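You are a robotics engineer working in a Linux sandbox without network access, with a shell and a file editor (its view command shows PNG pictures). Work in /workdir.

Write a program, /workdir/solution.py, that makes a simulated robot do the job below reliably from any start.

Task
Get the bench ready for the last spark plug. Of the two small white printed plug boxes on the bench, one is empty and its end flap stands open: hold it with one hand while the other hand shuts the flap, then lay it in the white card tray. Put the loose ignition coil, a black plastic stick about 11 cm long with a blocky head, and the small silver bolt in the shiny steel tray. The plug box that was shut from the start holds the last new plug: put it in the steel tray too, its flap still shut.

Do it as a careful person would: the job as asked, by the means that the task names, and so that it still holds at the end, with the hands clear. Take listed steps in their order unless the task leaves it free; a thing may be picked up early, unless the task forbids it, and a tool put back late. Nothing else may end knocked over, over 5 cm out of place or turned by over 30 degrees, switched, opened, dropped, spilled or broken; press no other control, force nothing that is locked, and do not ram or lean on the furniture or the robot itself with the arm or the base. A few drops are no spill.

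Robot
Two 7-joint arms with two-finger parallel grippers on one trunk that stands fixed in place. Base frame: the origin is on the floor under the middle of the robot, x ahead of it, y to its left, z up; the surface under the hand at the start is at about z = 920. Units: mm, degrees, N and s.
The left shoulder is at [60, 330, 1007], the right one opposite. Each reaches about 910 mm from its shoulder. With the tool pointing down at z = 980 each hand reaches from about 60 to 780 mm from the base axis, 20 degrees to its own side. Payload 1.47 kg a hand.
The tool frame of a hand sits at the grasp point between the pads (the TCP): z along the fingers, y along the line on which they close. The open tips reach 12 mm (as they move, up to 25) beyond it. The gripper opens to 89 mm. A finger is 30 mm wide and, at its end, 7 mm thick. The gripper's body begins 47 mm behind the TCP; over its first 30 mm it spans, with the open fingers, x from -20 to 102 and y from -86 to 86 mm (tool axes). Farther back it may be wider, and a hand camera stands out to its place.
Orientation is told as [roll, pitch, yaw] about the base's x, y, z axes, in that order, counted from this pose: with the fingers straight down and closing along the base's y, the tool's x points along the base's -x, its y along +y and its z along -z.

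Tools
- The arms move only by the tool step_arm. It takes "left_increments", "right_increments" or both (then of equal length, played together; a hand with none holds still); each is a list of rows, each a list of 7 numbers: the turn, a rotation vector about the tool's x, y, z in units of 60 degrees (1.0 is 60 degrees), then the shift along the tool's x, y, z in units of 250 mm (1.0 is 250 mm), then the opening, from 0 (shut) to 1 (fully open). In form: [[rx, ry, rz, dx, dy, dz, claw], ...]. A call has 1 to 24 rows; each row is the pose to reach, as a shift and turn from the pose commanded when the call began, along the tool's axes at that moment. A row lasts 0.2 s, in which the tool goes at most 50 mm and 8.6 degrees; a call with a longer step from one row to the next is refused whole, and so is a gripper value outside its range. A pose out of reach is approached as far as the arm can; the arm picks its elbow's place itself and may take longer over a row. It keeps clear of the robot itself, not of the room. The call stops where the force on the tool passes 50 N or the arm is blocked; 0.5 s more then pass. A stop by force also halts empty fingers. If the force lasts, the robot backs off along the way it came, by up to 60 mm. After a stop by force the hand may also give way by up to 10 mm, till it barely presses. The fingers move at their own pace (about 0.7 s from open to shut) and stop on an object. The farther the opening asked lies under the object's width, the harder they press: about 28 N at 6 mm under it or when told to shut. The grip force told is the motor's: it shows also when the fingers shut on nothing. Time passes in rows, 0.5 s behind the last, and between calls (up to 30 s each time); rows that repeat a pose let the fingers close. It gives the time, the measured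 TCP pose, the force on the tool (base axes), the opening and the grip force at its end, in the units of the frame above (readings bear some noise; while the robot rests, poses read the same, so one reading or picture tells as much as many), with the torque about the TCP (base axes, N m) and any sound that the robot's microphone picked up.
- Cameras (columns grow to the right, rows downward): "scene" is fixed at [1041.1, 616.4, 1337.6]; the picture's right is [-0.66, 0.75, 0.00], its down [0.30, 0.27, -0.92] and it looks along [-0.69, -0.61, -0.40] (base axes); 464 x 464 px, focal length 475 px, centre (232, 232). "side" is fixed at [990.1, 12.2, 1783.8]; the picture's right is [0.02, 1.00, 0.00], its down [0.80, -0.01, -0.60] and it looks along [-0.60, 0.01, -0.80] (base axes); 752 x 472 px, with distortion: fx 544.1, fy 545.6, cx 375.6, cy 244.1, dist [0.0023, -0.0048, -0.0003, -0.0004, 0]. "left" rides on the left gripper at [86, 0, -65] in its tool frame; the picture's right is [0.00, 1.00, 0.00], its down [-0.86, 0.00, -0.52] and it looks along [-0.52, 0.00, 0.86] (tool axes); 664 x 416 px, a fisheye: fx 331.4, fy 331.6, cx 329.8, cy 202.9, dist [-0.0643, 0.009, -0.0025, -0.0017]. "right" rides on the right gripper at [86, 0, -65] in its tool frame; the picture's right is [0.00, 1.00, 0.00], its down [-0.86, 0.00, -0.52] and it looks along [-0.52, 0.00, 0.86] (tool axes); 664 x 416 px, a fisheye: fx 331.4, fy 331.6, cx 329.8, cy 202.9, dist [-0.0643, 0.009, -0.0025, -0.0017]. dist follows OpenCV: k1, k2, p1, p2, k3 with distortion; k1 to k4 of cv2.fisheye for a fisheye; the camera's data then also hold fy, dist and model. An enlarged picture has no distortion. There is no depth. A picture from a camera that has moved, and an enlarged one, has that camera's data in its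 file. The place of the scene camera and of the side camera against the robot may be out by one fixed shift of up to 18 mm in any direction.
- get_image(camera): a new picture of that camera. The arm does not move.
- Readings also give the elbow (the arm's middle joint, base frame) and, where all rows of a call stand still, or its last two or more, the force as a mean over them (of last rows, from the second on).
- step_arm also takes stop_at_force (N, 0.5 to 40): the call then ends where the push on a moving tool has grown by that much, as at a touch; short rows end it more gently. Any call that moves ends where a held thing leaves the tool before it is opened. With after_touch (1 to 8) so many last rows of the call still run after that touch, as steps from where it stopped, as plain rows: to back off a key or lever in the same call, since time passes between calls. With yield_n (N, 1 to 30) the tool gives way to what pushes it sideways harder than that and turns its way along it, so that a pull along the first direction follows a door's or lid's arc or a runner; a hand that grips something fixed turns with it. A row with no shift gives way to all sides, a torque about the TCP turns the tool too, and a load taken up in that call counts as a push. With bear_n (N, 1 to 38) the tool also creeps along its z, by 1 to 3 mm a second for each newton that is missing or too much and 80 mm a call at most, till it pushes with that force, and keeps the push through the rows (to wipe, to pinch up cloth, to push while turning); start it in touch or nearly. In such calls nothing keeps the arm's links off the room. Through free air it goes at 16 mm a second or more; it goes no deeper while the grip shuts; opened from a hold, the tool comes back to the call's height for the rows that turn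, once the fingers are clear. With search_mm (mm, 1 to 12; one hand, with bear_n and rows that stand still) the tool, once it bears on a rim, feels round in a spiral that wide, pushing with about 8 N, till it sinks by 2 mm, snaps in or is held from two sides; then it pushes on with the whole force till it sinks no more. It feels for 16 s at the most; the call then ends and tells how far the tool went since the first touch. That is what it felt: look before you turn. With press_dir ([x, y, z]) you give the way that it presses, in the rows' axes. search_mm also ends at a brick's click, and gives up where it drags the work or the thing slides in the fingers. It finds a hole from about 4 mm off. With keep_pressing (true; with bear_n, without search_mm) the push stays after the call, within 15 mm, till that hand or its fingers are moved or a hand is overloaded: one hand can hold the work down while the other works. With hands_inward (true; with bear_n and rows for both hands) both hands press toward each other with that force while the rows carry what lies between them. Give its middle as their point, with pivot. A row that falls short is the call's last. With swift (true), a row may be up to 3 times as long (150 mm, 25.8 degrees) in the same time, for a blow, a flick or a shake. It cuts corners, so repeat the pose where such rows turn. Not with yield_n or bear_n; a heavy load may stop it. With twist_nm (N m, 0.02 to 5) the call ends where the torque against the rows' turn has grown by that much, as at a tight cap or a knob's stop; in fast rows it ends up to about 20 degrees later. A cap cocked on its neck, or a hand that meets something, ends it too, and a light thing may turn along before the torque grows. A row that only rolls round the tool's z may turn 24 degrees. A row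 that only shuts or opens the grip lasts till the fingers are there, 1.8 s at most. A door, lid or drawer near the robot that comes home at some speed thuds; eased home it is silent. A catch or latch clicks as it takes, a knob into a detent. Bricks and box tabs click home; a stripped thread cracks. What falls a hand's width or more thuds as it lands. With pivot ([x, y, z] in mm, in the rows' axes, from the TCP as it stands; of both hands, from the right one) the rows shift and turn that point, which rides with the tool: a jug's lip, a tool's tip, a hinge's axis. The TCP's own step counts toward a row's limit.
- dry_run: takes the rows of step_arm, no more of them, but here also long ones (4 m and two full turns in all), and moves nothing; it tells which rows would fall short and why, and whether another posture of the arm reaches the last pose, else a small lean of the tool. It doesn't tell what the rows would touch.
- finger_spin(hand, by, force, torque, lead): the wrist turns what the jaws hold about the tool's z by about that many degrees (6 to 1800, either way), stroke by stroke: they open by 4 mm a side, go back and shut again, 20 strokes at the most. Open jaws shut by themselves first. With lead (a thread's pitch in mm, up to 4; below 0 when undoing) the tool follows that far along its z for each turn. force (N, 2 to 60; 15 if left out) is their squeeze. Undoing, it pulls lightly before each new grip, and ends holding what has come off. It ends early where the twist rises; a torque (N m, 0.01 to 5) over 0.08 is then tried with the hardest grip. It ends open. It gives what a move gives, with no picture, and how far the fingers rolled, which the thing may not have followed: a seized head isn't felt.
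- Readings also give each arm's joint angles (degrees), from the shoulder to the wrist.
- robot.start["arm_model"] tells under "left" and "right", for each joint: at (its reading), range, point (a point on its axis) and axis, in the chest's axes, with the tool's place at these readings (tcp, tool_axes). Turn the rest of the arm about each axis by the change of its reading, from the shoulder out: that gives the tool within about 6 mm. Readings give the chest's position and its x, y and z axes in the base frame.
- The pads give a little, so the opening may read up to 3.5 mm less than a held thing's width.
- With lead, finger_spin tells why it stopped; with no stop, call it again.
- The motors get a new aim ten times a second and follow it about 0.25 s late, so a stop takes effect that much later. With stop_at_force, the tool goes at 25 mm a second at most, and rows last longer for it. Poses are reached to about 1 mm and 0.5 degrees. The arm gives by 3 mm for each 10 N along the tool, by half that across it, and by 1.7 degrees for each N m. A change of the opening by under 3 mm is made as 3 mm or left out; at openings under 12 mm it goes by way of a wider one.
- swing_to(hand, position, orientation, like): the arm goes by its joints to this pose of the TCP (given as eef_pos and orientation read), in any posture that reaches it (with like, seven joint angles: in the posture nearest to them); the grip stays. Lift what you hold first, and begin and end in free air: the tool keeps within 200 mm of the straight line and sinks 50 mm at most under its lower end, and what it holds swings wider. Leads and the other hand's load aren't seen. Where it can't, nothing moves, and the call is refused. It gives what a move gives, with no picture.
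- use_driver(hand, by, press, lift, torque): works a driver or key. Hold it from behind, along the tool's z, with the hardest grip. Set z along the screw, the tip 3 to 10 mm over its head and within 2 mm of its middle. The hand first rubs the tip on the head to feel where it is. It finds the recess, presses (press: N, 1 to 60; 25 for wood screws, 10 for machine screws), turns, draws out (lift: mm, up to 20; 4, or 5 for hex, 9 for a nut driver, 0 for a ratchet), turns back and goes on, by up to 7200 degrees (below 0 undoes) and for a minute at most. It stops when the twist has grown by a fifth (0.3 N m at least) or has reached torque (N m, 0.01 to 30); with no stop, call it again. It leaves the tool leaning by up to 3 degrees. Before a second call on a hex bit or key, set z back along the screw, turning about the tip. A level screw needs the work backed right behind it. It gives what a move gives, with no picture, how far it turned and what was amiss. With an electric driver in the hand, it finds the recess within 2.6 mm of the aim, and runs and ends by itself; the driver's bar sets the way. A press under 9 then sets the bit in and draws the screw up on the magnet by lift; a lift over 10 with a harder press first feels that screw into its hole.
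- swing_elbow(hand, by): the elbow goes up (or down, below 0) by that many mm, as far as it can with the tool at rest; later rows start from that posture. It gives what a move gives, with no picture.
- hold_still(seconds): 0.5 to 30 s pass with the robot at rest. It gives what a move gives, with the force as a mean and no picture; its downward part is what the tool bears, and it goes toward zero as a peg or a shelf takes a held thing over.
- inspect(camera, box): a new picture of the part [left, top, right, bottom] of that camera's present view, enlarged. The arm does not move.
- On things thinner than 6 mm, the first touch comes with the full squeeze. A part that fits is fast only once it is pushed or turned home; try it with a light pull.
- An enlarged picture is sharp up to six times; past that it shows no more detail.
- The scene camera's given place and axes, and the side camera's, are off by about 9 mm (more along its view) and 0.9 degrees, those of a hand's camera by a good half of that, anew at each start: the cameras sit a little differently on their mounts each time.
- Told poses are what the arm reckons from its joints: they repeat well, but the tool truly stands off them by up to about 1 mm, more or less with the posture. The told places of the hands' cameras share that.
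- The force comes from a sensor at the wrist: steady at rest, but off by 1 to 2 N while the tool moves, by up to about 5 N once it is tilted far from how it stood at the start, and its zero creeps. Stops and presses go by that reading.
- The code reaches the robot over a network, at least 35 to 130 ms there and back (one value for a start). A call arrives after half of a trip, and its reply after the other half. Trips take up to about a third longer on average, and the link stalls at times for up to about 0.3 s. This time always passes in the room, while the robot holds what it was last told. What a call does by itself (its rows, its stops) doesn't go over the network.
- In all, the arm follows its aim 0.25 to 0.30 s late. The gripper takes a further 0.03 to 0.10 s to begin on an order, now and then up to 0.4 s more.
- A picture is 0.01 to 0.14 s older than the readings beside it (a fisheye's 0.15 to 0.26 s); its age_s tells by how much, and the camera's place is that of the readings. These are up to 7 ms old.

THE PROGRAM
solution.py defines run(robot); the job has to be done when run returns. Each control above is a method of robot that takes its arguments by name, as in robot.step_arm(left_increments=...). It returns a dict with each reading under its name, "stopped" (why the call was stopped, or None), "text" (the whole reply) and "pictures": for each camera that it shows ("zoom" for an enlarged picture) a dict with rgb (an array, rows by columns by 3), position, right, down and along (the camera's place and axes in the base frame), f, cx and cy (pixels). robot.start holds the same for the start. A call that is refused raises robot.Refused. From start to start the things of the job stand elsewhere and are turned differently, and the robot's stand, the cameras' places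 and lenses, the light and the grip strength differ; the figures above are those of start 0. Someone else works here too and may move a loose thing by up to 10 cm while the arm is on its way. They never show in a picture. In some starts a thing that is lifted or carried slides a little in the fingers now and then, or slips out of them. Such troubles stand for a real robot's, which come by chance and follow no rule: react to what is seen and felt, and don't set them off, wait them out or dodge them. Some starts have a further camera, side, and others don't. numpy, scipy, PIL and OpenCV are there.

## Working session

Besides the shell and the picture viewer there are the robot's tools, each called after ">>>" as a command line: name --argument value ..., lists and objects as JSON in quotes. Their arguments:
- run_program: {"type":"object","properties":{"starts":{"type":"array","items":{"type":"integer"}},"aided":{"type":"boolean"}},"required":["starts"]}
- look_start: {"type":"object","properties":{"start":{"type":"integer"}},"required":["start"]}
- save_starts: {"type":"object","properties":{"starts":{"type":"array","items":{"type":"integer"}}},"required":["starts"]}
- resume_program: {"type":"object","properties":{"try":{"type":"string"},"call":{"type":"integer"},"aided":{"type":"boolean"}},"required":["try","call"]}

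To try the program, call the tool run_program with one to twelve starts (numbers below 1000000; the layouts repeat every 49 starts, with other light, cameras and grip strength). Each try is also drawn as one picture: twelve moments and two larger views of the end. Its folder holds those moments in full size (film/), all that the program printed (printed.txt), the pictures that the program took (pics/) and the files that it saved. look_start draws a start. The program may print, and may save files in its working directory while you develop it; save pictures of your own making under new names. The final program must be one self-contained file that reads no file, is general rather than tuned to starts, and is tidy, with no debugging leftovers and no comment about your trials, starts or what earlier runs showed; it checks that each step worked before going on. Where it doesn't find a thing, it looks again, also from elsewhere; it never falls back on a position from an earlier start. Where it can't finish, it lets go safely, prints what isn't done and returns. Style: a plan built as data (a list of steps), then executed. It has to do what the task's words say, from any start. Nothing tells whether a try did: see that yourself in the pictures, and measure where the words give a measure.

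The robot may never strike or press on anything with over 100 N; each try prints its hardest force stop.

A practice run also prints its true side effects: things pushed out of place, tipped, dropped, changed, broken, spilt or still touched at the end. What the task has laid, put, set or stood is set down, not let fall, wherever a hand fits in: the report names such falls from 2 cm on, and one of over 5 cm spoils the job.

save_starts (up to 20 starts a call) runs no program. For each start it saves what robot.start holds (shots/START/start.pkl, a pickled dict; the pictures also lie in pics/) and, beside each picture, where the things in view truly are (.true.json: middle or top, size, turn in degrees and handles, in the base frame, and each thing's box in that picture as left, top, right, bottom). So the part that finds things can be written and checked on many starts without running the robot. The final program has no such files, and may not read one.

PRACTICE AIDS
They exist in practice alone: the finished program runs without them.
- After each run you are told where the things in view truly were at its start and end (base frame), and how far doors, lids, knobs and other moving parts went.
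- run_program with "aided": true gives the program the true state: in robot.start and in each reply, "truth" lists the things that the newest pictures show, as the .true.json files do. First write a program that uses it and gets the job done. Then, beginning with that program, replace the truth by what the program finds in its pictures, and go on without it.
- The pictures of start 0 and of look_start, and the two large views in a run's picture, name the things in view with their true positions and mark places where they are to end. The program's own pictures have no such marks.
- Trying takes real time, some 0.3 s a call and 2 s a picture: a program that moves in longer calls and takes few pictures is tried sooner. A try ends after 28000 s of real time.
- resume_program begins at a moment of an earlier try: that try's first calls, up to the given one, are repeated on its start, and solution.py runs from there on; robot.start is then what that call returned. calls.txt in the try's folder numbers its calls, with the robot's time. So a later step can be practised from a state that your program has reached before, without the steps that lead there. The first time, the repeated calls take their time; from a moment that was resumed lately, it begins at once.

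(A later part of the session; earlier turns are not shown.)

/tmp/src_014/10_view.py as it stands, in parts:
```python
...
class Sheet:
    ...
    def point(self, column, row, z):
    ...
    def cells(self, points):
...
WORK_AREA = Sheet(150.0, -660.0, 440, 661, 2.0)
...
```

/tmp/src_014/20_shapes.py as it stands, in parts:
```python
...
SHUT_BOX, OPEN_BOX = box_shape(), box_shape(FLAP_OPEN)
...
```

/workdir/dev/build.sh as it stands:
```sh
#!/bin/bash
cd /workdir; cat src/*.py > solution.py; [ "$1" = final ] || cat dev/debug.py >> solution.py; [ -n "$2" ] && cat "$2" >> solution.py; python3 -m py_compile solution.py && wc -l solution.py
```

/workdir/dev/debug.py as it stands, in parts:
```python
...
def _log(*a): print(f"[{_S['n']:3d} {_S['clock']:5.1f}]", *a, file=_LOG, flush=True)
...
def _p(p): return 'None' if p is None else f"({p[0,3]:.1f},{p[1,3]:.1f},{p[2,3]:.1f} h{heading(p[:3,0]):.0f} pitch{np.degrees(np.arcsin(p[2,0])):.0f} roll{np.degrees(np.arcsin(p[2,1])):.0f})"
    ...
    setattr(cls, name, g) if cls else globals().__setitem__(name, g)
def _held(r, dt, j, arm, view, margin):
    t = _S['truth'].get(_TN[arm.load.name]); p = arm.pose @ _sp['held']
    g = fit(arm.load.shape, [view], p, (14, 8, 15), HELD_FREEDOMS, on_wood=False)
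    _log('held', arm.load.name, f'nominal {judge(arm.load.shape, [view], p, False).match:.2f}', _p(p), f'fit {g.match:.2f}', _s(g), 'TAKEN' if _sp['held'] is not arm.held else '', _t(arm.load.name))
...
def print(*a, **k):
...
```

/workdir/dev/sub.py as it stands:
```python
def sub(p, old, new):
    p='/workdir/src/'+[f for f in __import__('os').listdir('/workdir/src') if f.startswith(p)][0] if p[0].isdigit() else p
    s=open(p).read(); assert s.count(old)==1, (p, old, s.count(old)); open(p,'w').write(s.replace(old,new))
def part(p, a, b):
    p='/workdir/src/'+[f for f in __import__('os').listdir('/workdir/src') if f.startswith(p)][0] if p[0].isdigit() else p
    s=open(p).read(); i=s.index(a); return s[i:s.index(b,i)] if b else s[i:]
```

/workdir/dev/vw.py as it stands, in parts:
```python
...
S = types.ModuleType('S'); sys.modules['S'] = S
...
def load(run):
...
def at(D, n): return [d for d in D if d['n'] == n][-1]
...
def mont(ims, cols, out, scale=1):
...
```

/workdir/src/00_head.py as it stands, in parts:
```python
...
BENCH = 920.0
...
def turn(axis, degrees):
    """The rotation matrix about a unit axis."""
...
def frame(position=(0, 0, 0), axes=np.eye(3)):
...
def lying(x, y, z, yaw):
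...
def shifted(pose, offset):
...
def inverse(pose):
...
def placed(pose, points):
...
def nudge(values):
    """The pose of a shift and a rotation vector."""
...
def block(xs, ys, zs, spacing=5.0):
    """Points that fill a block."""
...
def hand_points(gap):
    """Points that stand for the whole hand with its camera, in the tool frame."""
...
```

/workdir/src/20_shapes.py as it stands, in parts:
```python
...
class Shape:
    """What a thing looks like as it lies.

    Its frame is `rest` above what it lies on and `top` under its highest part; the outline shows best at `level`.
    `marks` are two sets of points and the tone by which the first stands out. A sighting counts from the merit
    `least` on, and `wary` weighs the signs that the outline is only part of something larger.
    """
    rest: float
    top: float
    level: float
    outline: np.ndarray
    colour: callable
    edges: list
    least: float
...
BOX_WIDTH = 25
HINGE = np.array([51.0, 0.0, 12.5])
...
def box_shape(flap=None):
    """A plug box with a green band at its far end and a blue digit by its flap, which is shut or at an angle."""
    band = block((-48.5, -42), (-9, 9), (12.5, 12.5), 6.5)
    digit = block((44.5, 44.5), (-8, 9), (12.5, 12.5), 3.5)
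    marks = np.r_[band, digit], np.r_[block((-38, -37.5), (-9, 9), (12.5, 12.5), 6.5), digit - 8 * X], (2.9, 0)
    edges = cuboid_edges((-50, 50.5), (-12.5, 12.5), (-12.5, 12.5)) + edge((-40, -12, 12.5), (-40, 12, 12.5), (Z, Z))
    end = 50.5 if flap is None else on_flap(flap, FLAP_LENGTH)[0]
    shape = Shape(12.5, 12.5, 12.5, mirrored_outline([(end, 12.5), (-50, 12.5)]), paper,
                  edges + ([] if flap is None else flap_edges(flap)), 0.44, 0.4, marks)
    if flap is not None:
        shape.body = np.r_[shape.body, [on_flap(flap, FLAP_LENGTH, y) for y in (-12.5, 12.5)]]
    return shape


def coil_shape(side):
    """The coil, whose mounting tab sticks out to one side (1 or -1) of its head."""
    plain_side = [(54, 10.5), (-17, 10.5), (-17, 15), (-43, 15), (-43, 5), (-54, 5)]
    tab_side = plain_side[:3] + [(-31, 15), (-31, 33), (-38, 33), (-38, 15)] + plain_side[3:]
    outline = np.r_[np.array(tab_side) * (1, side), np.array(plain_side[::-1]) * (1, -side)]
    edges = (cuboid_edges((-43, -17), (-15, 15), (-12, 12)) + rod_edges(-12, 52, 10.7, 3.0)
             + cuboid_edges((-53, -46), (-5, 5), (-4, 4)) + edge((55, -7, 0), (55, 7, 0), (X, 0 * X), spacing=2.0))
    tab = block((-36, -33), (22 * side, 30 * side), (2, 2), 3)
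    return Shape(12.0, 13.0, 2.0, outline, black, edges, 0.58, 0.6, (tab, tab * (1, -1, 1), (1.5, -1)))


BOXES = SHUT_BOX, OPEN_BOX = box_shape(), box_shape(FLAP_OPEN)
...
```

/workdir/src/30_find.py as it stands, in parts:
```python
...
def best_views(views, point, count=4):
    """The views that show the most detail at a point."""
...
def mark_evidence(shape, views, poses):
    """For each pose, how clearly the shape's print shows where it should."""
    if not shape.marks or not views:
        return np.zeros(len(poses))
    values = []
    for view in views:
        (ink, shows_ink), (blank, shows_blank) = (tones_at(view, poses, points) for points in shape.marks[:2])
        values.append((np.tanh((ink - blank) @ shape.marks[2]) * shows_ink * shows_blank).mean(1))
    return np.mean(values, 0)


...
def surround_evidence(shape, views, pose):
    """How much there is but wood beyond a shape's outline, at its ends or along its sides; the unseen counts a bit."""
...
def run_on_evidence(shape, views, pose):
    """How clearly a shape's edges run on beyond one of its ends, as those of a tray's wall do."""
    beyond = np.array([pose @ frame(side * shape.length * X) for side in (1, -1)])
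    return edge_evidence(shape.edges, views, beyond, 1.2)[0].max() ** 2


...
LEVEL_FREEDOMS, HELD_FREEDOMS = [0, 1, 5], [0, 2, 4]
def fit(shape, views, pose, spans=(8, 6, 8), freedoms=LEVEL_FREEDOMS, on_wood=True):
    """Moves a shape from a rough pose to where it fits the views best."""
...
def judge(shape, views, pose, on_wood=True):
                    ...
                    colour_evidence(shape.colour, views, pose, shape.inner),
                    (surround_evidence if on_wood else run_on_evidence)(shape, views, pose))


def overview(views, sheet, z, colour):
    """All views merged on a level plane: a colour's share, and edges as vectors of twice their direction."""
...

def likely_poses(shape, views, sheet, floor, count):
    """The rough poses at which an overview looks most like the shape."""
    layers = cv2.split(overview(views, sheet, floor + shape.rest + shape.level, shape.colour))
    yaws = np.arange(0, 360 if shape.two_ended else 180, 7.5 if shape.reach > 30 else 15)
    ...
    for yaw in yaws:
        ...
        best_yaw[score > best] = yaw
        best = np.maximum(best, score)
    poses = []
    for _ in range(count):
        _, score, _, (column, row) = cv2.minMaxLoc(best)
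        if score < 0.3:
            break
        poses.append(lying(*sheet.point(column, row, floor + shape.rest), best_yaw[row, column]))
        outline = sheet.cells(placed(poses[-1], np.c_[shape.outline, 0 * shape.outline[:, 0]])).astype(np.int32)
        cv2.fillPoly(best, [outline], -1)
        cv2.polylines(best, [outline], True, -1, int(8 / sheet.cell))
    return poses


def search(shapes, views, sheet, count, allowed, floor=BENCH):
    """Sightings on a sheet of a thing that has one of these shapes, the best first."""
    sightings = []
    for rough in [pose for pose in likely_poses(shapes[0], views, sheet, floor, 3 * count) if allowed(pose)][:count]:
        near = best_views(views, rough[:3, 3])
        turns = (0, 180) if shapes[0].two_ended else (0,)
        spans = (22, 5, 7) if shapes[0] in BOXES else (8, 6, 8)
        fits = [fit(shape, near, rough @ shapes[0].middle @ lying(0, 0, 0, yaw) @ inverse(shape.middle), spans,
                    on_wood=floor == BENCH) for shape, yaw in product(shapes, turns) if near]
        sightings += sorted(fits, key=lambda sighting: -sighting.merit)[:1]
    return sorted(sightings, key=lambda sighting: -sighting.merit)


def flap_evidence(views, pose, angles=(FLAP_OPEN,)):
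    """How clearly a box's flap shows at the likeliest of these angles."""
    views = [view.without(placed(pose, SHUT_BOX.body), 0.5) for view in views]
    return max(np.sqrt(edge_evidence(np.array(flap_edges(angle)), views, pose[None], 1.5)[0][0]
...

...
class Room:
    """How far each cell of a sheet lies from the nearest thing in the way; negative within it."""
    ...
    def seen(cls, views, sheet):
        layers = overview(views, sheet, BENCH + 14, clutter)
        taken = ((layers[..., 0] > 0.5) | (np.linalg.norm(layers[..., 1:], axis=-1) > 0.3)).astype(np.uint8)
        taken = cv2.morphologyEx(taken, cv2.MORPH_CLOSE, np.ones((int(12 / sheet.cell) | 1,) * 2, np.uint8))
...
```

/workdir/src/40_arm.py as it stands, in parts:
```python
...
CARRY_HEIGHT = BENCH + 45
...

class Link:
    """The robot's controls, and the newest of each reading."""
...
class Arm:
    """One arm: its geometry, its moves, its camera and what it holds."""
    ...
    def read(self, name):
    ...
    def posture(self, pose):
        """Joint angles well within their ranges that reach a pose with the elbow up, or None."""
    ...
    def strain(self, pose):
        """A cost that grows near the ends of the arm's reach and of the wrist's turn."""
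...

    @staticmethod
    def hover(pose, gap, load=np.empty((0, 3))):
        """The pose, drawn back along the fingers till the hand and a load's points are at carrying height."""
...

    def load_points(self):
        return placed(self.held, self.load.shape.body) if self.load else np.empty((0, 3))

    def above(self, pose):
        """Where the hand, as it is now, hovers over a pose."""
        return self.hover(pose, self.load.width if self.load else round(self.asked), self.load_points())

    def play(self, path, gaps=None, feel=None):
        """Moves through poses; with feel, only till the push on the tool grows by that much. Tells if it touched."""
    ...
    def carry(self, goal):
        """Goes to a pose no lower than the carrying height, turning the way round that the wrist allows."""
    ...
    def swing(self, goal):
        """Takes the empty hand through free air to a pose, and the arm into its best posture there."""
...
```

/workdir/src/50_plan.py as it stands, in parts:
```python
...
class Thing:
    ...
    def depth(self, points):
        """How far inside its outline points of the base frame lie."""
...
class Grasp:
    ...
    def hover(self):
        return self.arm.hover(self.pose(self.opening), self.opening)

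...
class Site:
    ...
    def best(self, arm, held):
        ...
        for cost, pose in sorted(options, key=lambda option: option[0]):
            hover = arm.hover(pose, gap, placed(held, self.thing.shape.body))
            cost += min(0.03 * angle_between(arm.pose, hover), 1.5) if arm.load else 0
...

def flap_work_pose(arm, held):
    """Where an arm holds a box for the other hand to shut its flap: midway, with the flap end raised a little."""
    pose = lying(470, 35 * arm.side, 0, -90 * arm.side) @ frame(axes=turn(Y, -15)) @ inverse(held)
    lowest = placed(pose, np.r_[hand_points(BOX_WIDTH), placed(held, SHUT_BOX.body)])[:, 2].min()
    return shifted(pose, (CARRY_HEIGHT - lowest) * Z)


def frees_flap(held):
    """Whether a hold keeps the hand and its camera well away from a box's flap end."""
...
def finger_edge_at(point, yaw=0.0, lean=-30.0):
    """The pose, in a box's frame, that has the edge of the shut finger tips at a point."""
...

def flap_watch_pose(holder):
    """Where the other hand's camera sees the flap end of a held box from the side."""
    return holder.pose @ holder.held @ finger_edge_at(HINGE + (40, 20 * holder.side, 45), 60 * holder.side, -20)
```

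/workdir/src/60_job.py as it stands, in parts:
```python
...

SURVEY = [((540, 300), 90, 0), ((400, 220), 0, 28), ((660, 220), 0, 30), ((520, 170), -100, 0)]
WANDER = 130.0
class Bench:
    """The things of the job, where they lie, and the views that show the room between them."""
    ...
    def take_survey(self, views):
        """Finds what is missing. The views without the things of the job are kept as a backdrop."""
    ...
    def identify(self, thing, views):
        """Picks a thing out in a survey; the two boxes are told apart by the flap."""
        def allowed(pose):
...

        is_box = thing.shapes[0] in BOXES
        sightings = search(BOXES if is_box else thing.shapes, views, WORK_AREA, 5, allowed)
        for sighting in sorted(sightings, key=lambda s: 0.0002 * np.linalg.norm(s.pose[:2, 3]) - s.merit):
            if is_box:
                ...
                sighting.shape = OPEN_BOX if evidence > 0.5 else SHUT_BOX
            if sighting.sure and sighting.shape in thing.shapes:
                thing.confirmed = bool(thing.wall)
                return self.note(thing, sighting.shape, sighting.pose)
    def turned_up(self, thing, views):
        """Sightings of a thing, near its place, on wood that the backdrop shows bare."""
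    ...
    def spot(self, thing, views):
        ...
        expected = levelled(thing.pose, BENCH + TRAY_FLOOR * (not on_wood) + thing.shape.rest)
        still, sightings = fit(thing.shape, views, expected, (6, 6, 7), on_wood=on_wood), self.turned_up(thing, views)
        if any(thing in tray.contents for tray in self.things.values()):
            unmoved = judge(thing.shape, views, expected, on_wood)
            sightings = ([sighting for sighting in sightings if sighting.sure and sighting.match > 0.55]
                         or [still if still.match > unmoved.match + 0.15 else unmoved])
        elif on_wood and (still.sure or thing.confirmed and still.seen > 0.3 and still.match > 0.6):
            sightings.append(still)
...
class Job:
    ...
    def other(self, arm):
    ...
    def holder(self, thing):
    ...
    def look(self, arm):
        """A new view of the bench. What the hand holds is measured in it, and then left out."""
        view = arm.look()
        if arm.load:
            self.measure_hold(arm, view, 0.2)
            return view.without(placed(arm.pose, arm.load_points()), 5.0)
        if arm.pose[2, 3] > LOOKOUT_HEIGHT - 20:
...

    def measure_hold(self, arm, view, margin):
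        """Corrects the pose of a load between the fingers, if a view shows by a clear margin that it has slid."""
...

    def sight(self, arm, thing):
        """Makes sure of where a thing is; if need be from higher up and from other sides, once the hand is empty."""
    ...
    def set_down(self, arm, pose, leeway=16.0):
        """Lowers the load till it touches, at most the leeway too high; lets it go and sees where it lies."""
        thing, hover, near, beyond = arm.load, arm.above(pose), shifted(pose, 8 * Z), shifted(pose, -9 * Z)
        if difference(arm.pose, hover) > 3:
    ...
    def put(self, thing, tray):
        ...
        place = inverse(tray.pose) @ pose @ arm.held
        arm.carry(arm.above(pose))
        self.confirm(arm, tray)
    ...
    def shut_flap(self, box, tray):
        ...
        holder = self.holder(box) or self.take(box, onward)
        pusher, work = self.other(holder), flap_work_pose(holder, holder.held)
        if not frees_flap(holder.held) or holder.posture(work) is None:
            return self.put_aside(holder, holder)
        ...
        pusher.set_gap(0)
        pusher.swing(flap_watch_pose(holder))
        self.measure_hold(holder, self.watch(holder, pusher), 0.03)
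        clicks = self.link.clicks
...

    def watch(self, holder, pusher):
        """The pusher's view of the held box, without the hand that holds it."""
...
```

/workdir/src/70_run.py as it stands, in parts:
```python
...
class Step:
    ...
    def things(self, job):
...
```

View /tmp/m.png

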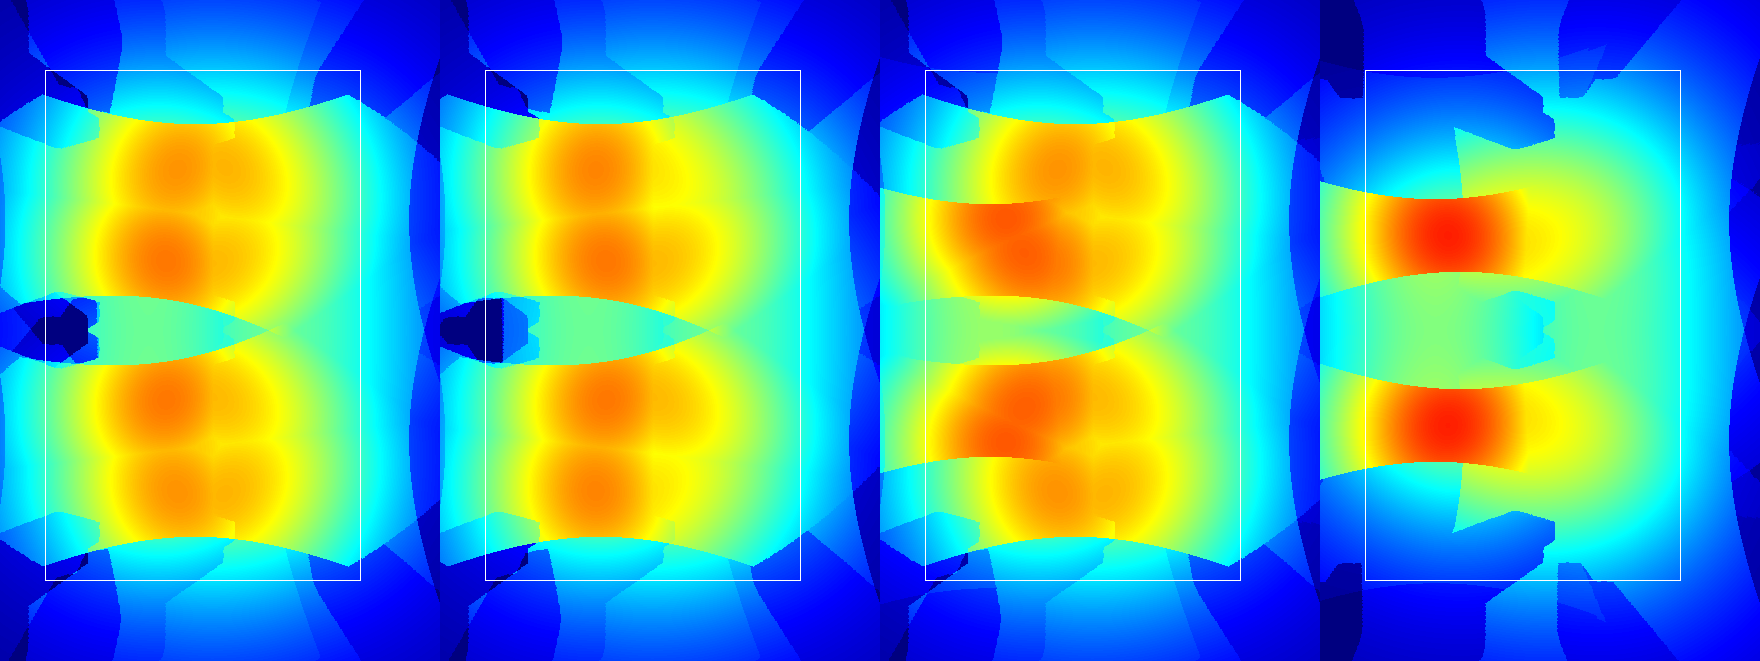

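```bash
cd /workdir && cat > /tmp/e4.py <<'E'
exec(open('dev/sub.py').read())
# marks back to the blue tone only
sub('20','''    `marks` are two sets of points and the tone by which the first stands out. A sighting counts from the merit
    `least` on, and `wary` weighs the signs that the outline is only part of something larger.''',
'''    `marks` are pairs of points of which the first is bluer. A sighting counts from the merit `least` on, and
    `wary` weighs the signs that the outline is only part of something larger.''')
sub('20',''', digit - 8 * X], (2.9, 0)''',''', digit - 8 * X]''')
sub('20','''(tab, tab * (1, -1, 1), (1.5, -1)))''','''(tab, tab * (1, -1, 1)))''')
sub('30','''for points in shape.marks[:2])
        values.append((np.tanh((ink - blank) @ shape.marks[2]) * shows_ink * shows_blank).mean(1))''',
'''for points in shape.marks)
        values.append((np.tanh((ink[..., 0] - blank[..., 0]) / 0.35) * shows_ink * shows_blank).mean(1))''')
sub('30','''(surround_evidence if on_wood else run_on_evidence)(shape, views, pose))''',
 '''run_on_evidence(shape, views, pose) + (surround_evidence(shape, views, pose) if on_wood else 0))''')
sub('30','''as those of a tray's wall do."""''','''as those of a shaft or a tray's wall do."""''')
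sub('30',part('30','def likely_poses','    layers = cv2'),'''def likely_poses(shape, views, sheet, floor, count):
    """The rough poses at which an overview looks most like the shape, each with its score."""
''')
sub('30',part('30','    poses = []\n    for _ in range(count)','def flap_evidence'),'''    for _ in range(count):
        _, score, _, (column, row) = cv2.minMaxLoc(best)
        if score < 0.3:
            break
        pose = lying(*sheet.point(column, row, floor + shape.rest), best_yaw[row, column])
        yield score, pose
        outline = sheet.cells(placed(pose, np.c_[shape.outline, 0 * shape.outline[:, 0]])).astype(np.int32)
        cv2.fillPoly(best, [outline], -1)
        cv2.polylines(best, [outline], True, -1, int(8 / sheet.cell))


def search(shapes, views, sheet, count, allowed, floor=BENCH):
    """Sightings on a sheet of a thing that has one of these shapes, the best first."""
    first, on_wood, candidates, sightings = shapes[0], floor == BENCH, [], []
    for score, pose in likely_poses(first, views, sheet, floor, int(count * (300 / first.reach))):
        near = best_views(views, pose[:3, 3])
        if near and allowed(pose):
            candidates.append((score - first.wary * judge(first, near, pose, on_wood).around, pose, near))
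    turns, spans = (0, 180) if first.two_ended else (0,), (22, 5, 7) if first in BOXES else (8, 6, 8)
    for _, pose, near in sorted(candidates, key=lambda candidate: -candidate[0])[:count]:
        fits = [fit(shape, near, pose @ first.middle @ lying(0, 0, 0, yaw) @ inverse(shape.middle), spans,
                    on_wood=on_wood) for shape, yaw in product(shapes, turns)]
        sightings.append(max(fits, key=lambda sighting: sighting.merit))
    return sorted(sightings, key=lambda sighting: -sighting.merit)


''')
sub('30','''        layers = overview(views, sheet, BENCH + 14, clutter)
        taken = ((layers[..., 0] > 0.5) | (np.linalg.norm(layers[..., 1:], axis=-1) > 0.3)).astype(np.uint8)''',
'''        layers = overview(views, sheet, BENCH + 10, clutter)
        taken = ((layers[..., 0] > 0.5) | (np.linalg.norm(layers[..., 1:], axis=-1) > 0.15)).astype(np.uint8)''')
sub('60','''((520, 170), -100, 0)]''','''((520, 170), -100, 0), ((370, 140), 90, 0)]''')
sub('60','''            if sighting.sure and sighting.shape in thing.shapes:
                thing.confirmed''','''            if sighting.shape in thing.shapes and sighting.merit > sighting.shape.least - (0 if thing.wall else 0.12):
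                thing.confirmed''')
sub('60','''        """Picks a thing out in a survey; the two boxes are told apart by the flap."""''',
 '''        """Picks a thing out in a survey, for a close look to confirm; the two boxes are told apart by the flap."""''')
sub('60',part('60','        still, sightings = fit(thing.shape','        elif on_wood'),
'''        still, sightings = fit(thing.shape, views, expected, (6, 6, 7), on_wood=on_wood), self.turned_up(thing, views)
        if any(thing in tray.contents for tray in self.things.values()):
            sightings = ([sighting for sighting in sightings if sighting.sure and sighting.match > 0.55]
                         or [judge(thing.shape, views, expected, on_wood)])
''')
sub('60','''        """A new view of the bench. What the hand holds is measured in it, and then left out."""
        view = arm.look()
        if arm.load:
            self.measure_hold(arm, view, 0.2)
''','''        """A new view of the bench, without what the hand holds."""
        view = arm.look()
        if arm.load:
''')
sub('60',part('60','    def measure_hold','    def sight('),'')
sub('60','''    def watch(self, holder, pusher):''','''    def measure_hold(self, holder, view):
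        """Corrects the pose of the box between the fingers, if a view shows that it has slid."""
        shape, pose = holder.load.shape, holder.pose @ holder.held
        sighting = fit(shape, [view], pose, (14, 8, 15), HELD_FREEDOMS, on_wood=False)
        if sighting.match > max(judge(shape, [view], pose, False).match + 0.03, 0.55):
            holder.held = inverse(holder.pose) @ sighting.pose

    def watch(self, holder, pusher):''')
sub('60','''self.watch(holder, pusher), 0.03)''','''self.watch(holder, pusher))''')
sub('dev/debug.py','def _held(r, dt, j, arm, view, margin):','def _held(r, dt, j, arm, view):')
# vertical set-down
sub('40',part('40','    @staticmethod\n    def hover','    def play('),'''    def load_points(self):
        return placed(self.held, self.load.shape.body) if self.load else np.empty((0, 3))

    def above(self, pose, way=None):
        """Where the hand, as it is now, hovers over a pose."""
        return hovering(pose, self.load.width if self.load else round(self.asked), self.load_points(), way)

''')
sub('40','''class Link:''','''def hovering(pose, gap, load=np.empty((0, 3)), way=None):
    """A pose, drawn back along the fingers or along a way till the hand and a load's points are at carrying height."""
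    way = pose[:3, 2] if way is None else way
    lowest = placed(pose, np.r_[hand_points(gap), load])[:, 2].min()
    return shifted(pose, way * (CARRY_HEIGHT - lowest) / way[2])


class Link:''')
sub('50','''return self.arm.hover(self.pose(self.opening), self.opening)''','''return hovering(self.pose(self.opening), self.opening)''')
sub('50','''hover = arm.hover(pose, gap, placed(held, self.thing.shape.body))''','''hover = hovering(pose, gap, placed(held, self.thing.shape.body), Z)''')
sub('60','''arm.load, arm.above(pose), shifted(pose, 8 * Z)''','''arm.load, arm.above(pose, Z), shifted(pose, 8 * Z)''')
sub('60','''        arm.carry(arm.above(pose))''','''        arm.carry(arm.above(pose, Z))''')
# flap work over bare bench
sub('50',part('50','def flap_work_pose','def frees_flap'),'''def flap_work_pose(arm, held):
    """Where an arm holds a box for the other hand to shut its flap: midway, with the flap end raised a little."""
    pose = lying(470, 35 * arm.side, 0, -90 * arm.side) @ frame(axes=turn(Y, -15)) @ inverse(held)
    return hovering(pose, BOX_WIDTH, placed(held, SHUT_BOX.body), Z)


''')
sub('50',part('50','def flap_watch_pose',None),'''def flap_watch_pose(holder):
    """Where, in a held box's frame, the other hand's camera sees the flap end from the side."""
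    return finger_edge_at(HINGE + (40, 20 * holder.side, 45), 60 * holder.side, -20)


def clear_flap_work_pose(holder, pusher, room):
    """The holder's pose for the flap, shifted to over bare bench as far as both arms allow; None if they do not."""
    midway, shifts = flap_work_pose(holder, holder.held), block((-60, 120), (-180, 180), (0, 0), 20)
    clearances = room.at(shifts[:, None] + placed(midway @ holder.held, OPEN_BOX.body)).min(1)
    for shift in shifts[np.argsort(np.maximum(40 - clearances, 0) + 0.1 * np.linalg.norm(shifts, axis=1))]:
        work = shifted(midway, shift)
        pushes = [work @ holder.held @ pose for pose in (flap_watch_pose(holder), finger_edge_at(HINGE - 20 * Z))]
        if holder.posture(work) is not None and all(pusher.strain(pose) < 4 for pose in pushes):
            return work
    return None


''')
sub('60','''        pusher, work = self.other(holder), flap_work_pose(holder, holder.held)
        if not frees_flap(holder.held) or holder.posture(work) is None:''','''        pusher = self.other(holder)
        work = clear_flap_work_pose(holder, pusher, self.bench.room(WORK_AREA, box))
        if work is None or not frees_flap(holder.held):''')
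sub('60','''pusher.swing(flap_watch_pose(holder))''','''pusher.swing(holder.pose @ holder.held @ flap_watch_pose(holder))''')
E
python3 /tmp/e4.py; dev/build.sh
cat > dev/ident.py <<'E'
"""offline: run the survey identification on the views of earlier runs"""
import sys,os,time; sys.path.insert(0,'/workdir/dev')
from vw import *
from multiprocessing import Pool
TN = {'empty box': 'number 1 plug box', 'full box': 'number 3 plug box', 'coil': 'ignition coil', 'bolt': 'coil bolt', 'card tray': 'white card tray', 'steel tray': 'steel parts tray'}
def one(run):
    cv2.setNumThreads(1)
    D=load(run); ds=[d for d in D if d['n']>0 and d['tag']=='look over the bench']; vs=[view(d) for d in ds]
    class R: start=pickle.load(open('/workdir/shots/0/start.pkl','rb'))
    L=S.Link(R); B=S.Bench([S.Arm(L,n) for n in S.HANDS]); log=[]; f=S.search
    def g(*a,**k): r=f(*a,**k); log.append(r); return r
    S.search=g; t=time.process_time(); B.take_survey(vs); S.search=f; T=ds[-1]['truth']; out=f'{run} {time.process_time()-t:.0f}s'
    for (n,th),r in zip(B.things.items(),log):
        c=np.array(T[TN[n]]['centre'][:2]); e=np.linalg.norm(th.pose[:2,3]-c) if th.pose is not None else 999
        tr=[s.merit for s in r if np.linalg.norm(s.pose[:2,3]-c)<16]; fa=[s.merit for s in r if np.linalg.norm(s.pose[:2,3]-c)>=16]
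        out+=f" | {n[:5]} {'BAD' if e>14 else ''}{max(tr,default=0):.2f}/{max(fa,default=0):.2f}"
    room=S.Room.seen(vs,S.WORK_AREA); rgb=np.zeros((661,440,3),np.uint8); rgb[room.distances<0]=255
    return out,rgb[100:560,40:400]
if __name__=='__main__':
    runs=sorted(r for a in sys.argv[1:] for r in os.listdir('/workdir/runs') if r.startswith(a))
    res=Pool(os.cpu_count()).map(one,runs)
    for o,_ in res: print(o)
    mont([r[1] for r in res],7,'/tmp/m.png',.7)
E
nproc; time python3 dev/ident.py 015 016
```

```text
1746 solution.py
2
015_start22 21s | steel 0.71/0.39 | card  0.59/-0.02 | empty 0.72/0.72 | full  0.72/0.32 | coil 0.81/0.39 | bolt 0.55/0.44
015_start8 20s | steel 0.72/0.47 | card  0.58/0.04 | empty 0.79/0.68 | full  0.68/0.37 | coil 0.82/0.43 | bolt 0.61/0.41
016_start102 21s | steel 0.60/0.46 | card  0.53/0.05 | empty 0.59/0.65 | full  0.65/0.35 | coil 0.72/0.44 | bolt 0.59/0.50
016_start103 20s | steel 0.74/0.42 | card  0.54/-0.01 | empty 0.82/0.76 | full  0.76/0.36 | coil 0.78/0.39 | bolt 0.61/0.04
016_start104 20s | steel 0.72/0.44 | card  0.63/0.00 | empty 0.68/0.66 | full  0.66/0.37 | coil 0.78/0.39 | bolt 0.62/0.04
016_start105 21s | steel 0.73/0.59 | card  0.60/-0.09 | empty 0.86/0.78 | full  0.78/0.37 | coil 0.78/0.25 | bolt 0.65/0.43
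016_start107 20s | steel 0.71/0.36 | card  0.58/0.11 | empty 0.73/0.67 | full  0.67/0.19 | coil 0.68/0.39 | bolt 0.45/0.37
016_start108 21s | steel 0.66/0.37 | card  0.57/0.05 | empty 0.75/0.70 | full  0.70/0.38 | coil 0.74/0.24 | bolt 0.60/0.33
016_start109 18s | steel 0.67/0.37 | card  0.50/-0.02 | empty 0.76/0.77 | full  0.77/0.33 | coil 0.80/0.32 | bolt 0.56/0.32
016_start111 13s | steel 0.64/0.42 | card  0.56/-0.07 | empty 0.77/0.76 | full  0.76/0.31 | coil 0.75/0.44 | bolt 0.61/0.20
016_start112 18s | steel 0.71/0.41 | card  0.63/0.05 | empty 0.81/0.77 | full  0.77/0.37 | coil 0.72/0.45 | bolt 0.63/0.40
016_start113 13s | steel 0.64/0.37 | card  0.56/-0.08 | empty 0.78/0.69 | full  0.69/0.31 | coil 0.75/0.46 | bolt 0.57/0.46
016_start114 13s | steel 0.68/0.36 | card  0.60/0.01 | empty 0.73/0.67 | full  0.67/0.39 | coil 0.76/0.39 | bolt 0.61/0.42
016_start115 12s | steel 0.67/0.58 | card  0.54/-0.00 | empty 0.60/0.70 | full  0.70/0.37 | coil 0.72/0.44 | bolt 0.62/0.50
real	2m23.910s
user	4m12.864s
sys	0m6.590s
```

View /tmp/m.png

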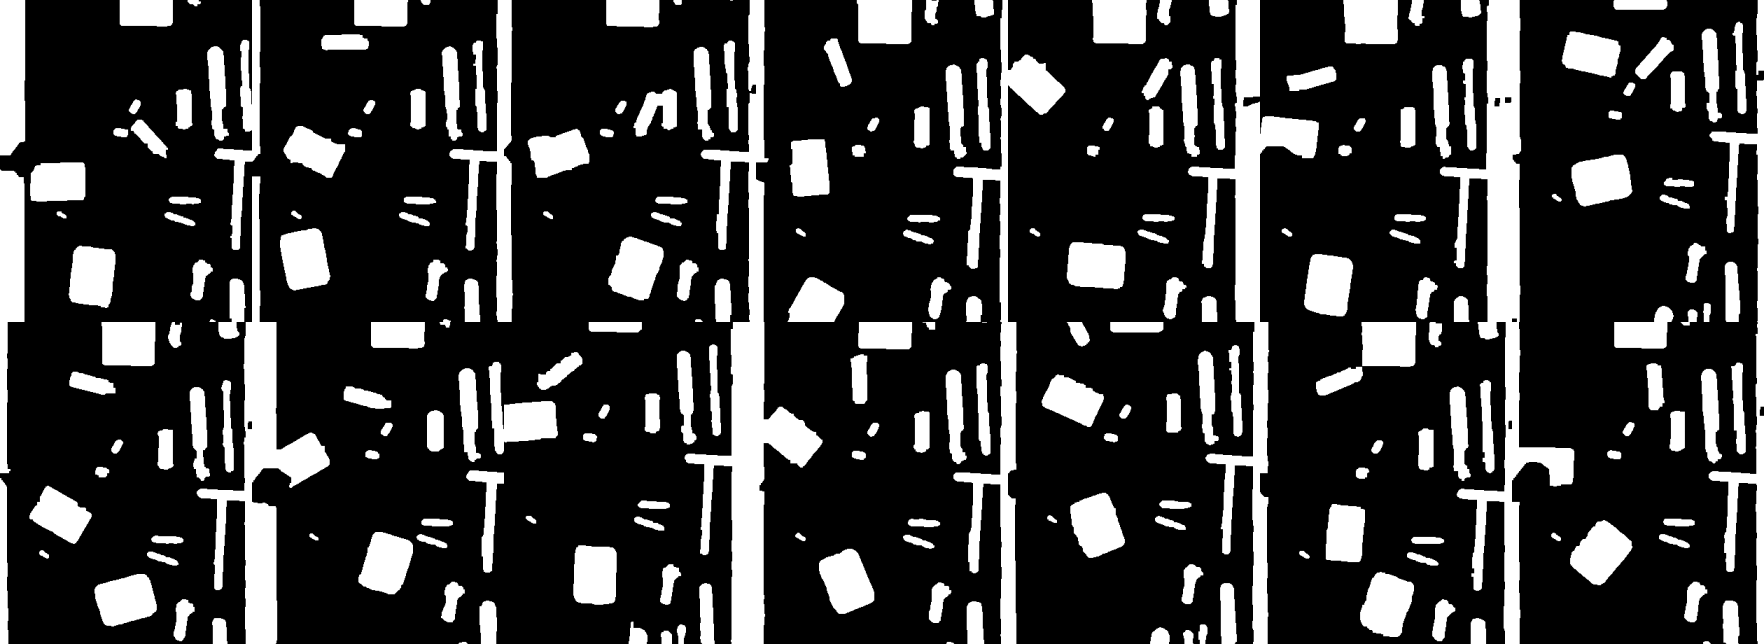

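```bash
cd /workdir && cat > /tmp/t7.py <<'E'
import sys,os; sys.path.insert(0,'/workdir/dev')
from vw import *
for run in sorted(r for r in os.listdir('runs') if r[:3] in('015','016')):
    D=load(run); ds=[d for d in D if d['n']>0 and d['tag']=='look over the bench']; vs=[view(d) for d in ds]; T=ds[-1]['truth']; o=run
    for n in ('steel parts tray','white card tray'):
        p=S.lying(*T[n]['centre'][:2],920,T[n]['yaw']); near=S.best_views(vs,p[:3,3])
        o+=f' | on {n[:5]}:'
        for sh in (S.STEEL_TRAY,S.CARD_TRAY):
            g=S.fit(sh,near,p,(12,12,8)); o+=f' {g.merit:.2f}'
    r=S.search((S.STEEL_TRAY,),vs,S.WORK_AREA,5,lambda p:True)
    print(o,[(round(float(s.merit),2),s.pose[:2,3].round().tolist()) for s in r[:3]])
E
python3 /tmp/t7.py
```

```text
015_start22 | on steel: 0.71 0.49 | on white: 0.47 0.59 [(0.71, [495.0, 326.0]), (0.39, [398.0, 63.0]), (0.23, [245.0, 583.0])]
015_start8 | on steel: 0.73 0.47 | on white: 0.47 0.58 [(0.72, [384.0, 277.0]), (0.47, [410.0, -27.0]), (0.45, [982.0, -541.0])]
016_start102 | on steel: 0.60 0.38 | on white: 0.46 0.53 [(0.6, [606.0, 305.0]), (0.46, [388.0, -24.0]), (0.41, [980.0, -442.0])]
016_start103 | on steel: 0.74 0.49 | on white: 0.49 0.54 [(0.74, [400.0, 422.0]), (0.51, [982.0, -499.0]), (0.42, [381.0, 25.0])]
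016_start104 | on steel: 0.72 0.45 | on white: 0.44 0.63 [(0.72, [483.0, 297.0]), (0.52, [958.0, -530.0]), (0.52, [956.0, 560.0])]
016_start105 | on steel: 0.73 0.45 | on white: 0.57 0.60 [(0.73, [428.0, 350.0]), (0.59, [317.0, -70.0]), (0.45, [953.0, -534.0])]
016_start107 | on steel: 0.71 0.47 | on white: 0.36 0.58 [(0.71, [486.0, 60.0]), (0.36, [457.0, -299.0]), (0.31, [980.0, -581.0])]
016_start108 | on steel: 0.66 0.45 | on white: 0.37 0.57 [(0.66, [586.0, 332.0]), (0.46, [980.0, -498.0]), (0.37, [408.0, 88.0])]
016_start109 | on steel: 0.67 0.41 | on white: 0.37 0.50 [(0.67, [611.0, 228.0]), (0.37, [365.0, -66.0]), (0.17, [639.0, -606.0])]
016_start111 | on steel: 0.64 0.42 | on white: 0.42 0.56 [(0.64, [490.0, 261.0]), (0.52, [955.0, 481.0]), (0.42, [305.0, -169.0])]
016_start112 | on steel: 0.71 0.52 | on white: 0.43 0.63 [(0.71, [489.0, 280.0]), (0.42, [984.0, -549.0]), (0.41, [337.0, -135.0])]
016_start113 | on steel: 0.64 0.39 | on white: 0.37 0.56 [(0.64, [484.0, 123.0]), (0.37, [415.0, -229.0]), (0.3, [980.0, 456.0])]
016_start114 | on steel: 0.68 0.42 | on white: 0.36 0.59 [(0.68, [591.0, 343.0]), (0.49, [981.0, -497.0]), (0.36, [481.0, 144.0])]
016_start115 | on steel: 0.67 0.51 | on white: 0.58 0.54 [(0.67, [484.0, 200.0]), (0.58, [330.0, -46.0]), (0.46, [981.0, -543.0])]
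```

```bash
cd /workdir && cat > /tmp/e5.py <<'E'
exec(open('dev/sub.py').read())
sub('60','''        is_box = thing.shapes[0] in BOXES
''','''        def rank(sighting):
            return 0.0006 * max(np.linalg.norm(sighting.pose[:2, 3]) - 750, 0) - sighting.merit

        is_box = thing.shapes[0] in BOXES
''')
sub('60','''        sightings = search(BOXES if is_box else thing.shapes, views, WORK_AREA, 5, allowed)
        for sighting in sorted(sightings, key=lambda s: 0.0002 * np.linalg.norm(s.pose[:2, 3]) - s.merit):''',
'''        for sighting in sorted(search(BOXES if is_box else thing.shapes, views, WORK_AREA, 5, allowed), key=rank):''')
E
python3 /tmp/e5.py
cat > dev/inject.py <<'E'

# ---- DEV: drop each thing once by opening the fingers for a moment
_MODES = ['hover', 'rim', 'descent', 'rim2']
_done = set(); _inner = Link.call
def _icall(self, control, **k):
    j = _S['job']
    if control == 'step_arm' and j:
        key = 'left_increments' if 'left_increments' in k else 'right_increments'
        arm = j.left if key[0] == 'l' else j.right
        if arm.load and arm.load.name not in _done and 'flap' not in _S['step']:
            name = arm.load.name; tray = j.bench.things['card tray' if name == 'empty box' else 'steel tray']
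            seed = int(abs(self.robot.start['right_eef_pos'][0] * 10 + self.robot.start['left_eef_pos'][1] * 10))
            mode = _MODES[(seed + ['empty box', 'coil', 'bolt', 'full box'].index(name)) % 4]
            for i, row in enumerate(k[key]):
                p = arm.pose @ nudge(np.r_[np.array(row[3:6]) * 250, np.array(row[:3]) * 60]) @ arm.held
                d = tray.depth(p[:3, 3]); down = 'stop_at_force' in k
                if (mode == 'rim' and d > -12) or (mode == 'rim2' and d > 2) or (mode == 'hover' and down and d > 0) or (mode == 'descent' and down and d > 0 and i > 4):
                    _done.add(name); k[key] = k[key][:i + 1]; _inner(self, control, **k)
                    g = row[6]; _inner(self, control, **{key: [[0] * 6 + [g + 0.2]] * 4})
                    _log('INJECT', name, mode, f'depth {d:.0f}', _p(p))
                    return _inner(self, control, **{key: [[0] * 6 + [g]] * 4})
    return _inner(self, control, **k)
Link.call = _icall
E
dev/build.sh dev dev/inject.py
```

```text
1771 solution.py
```

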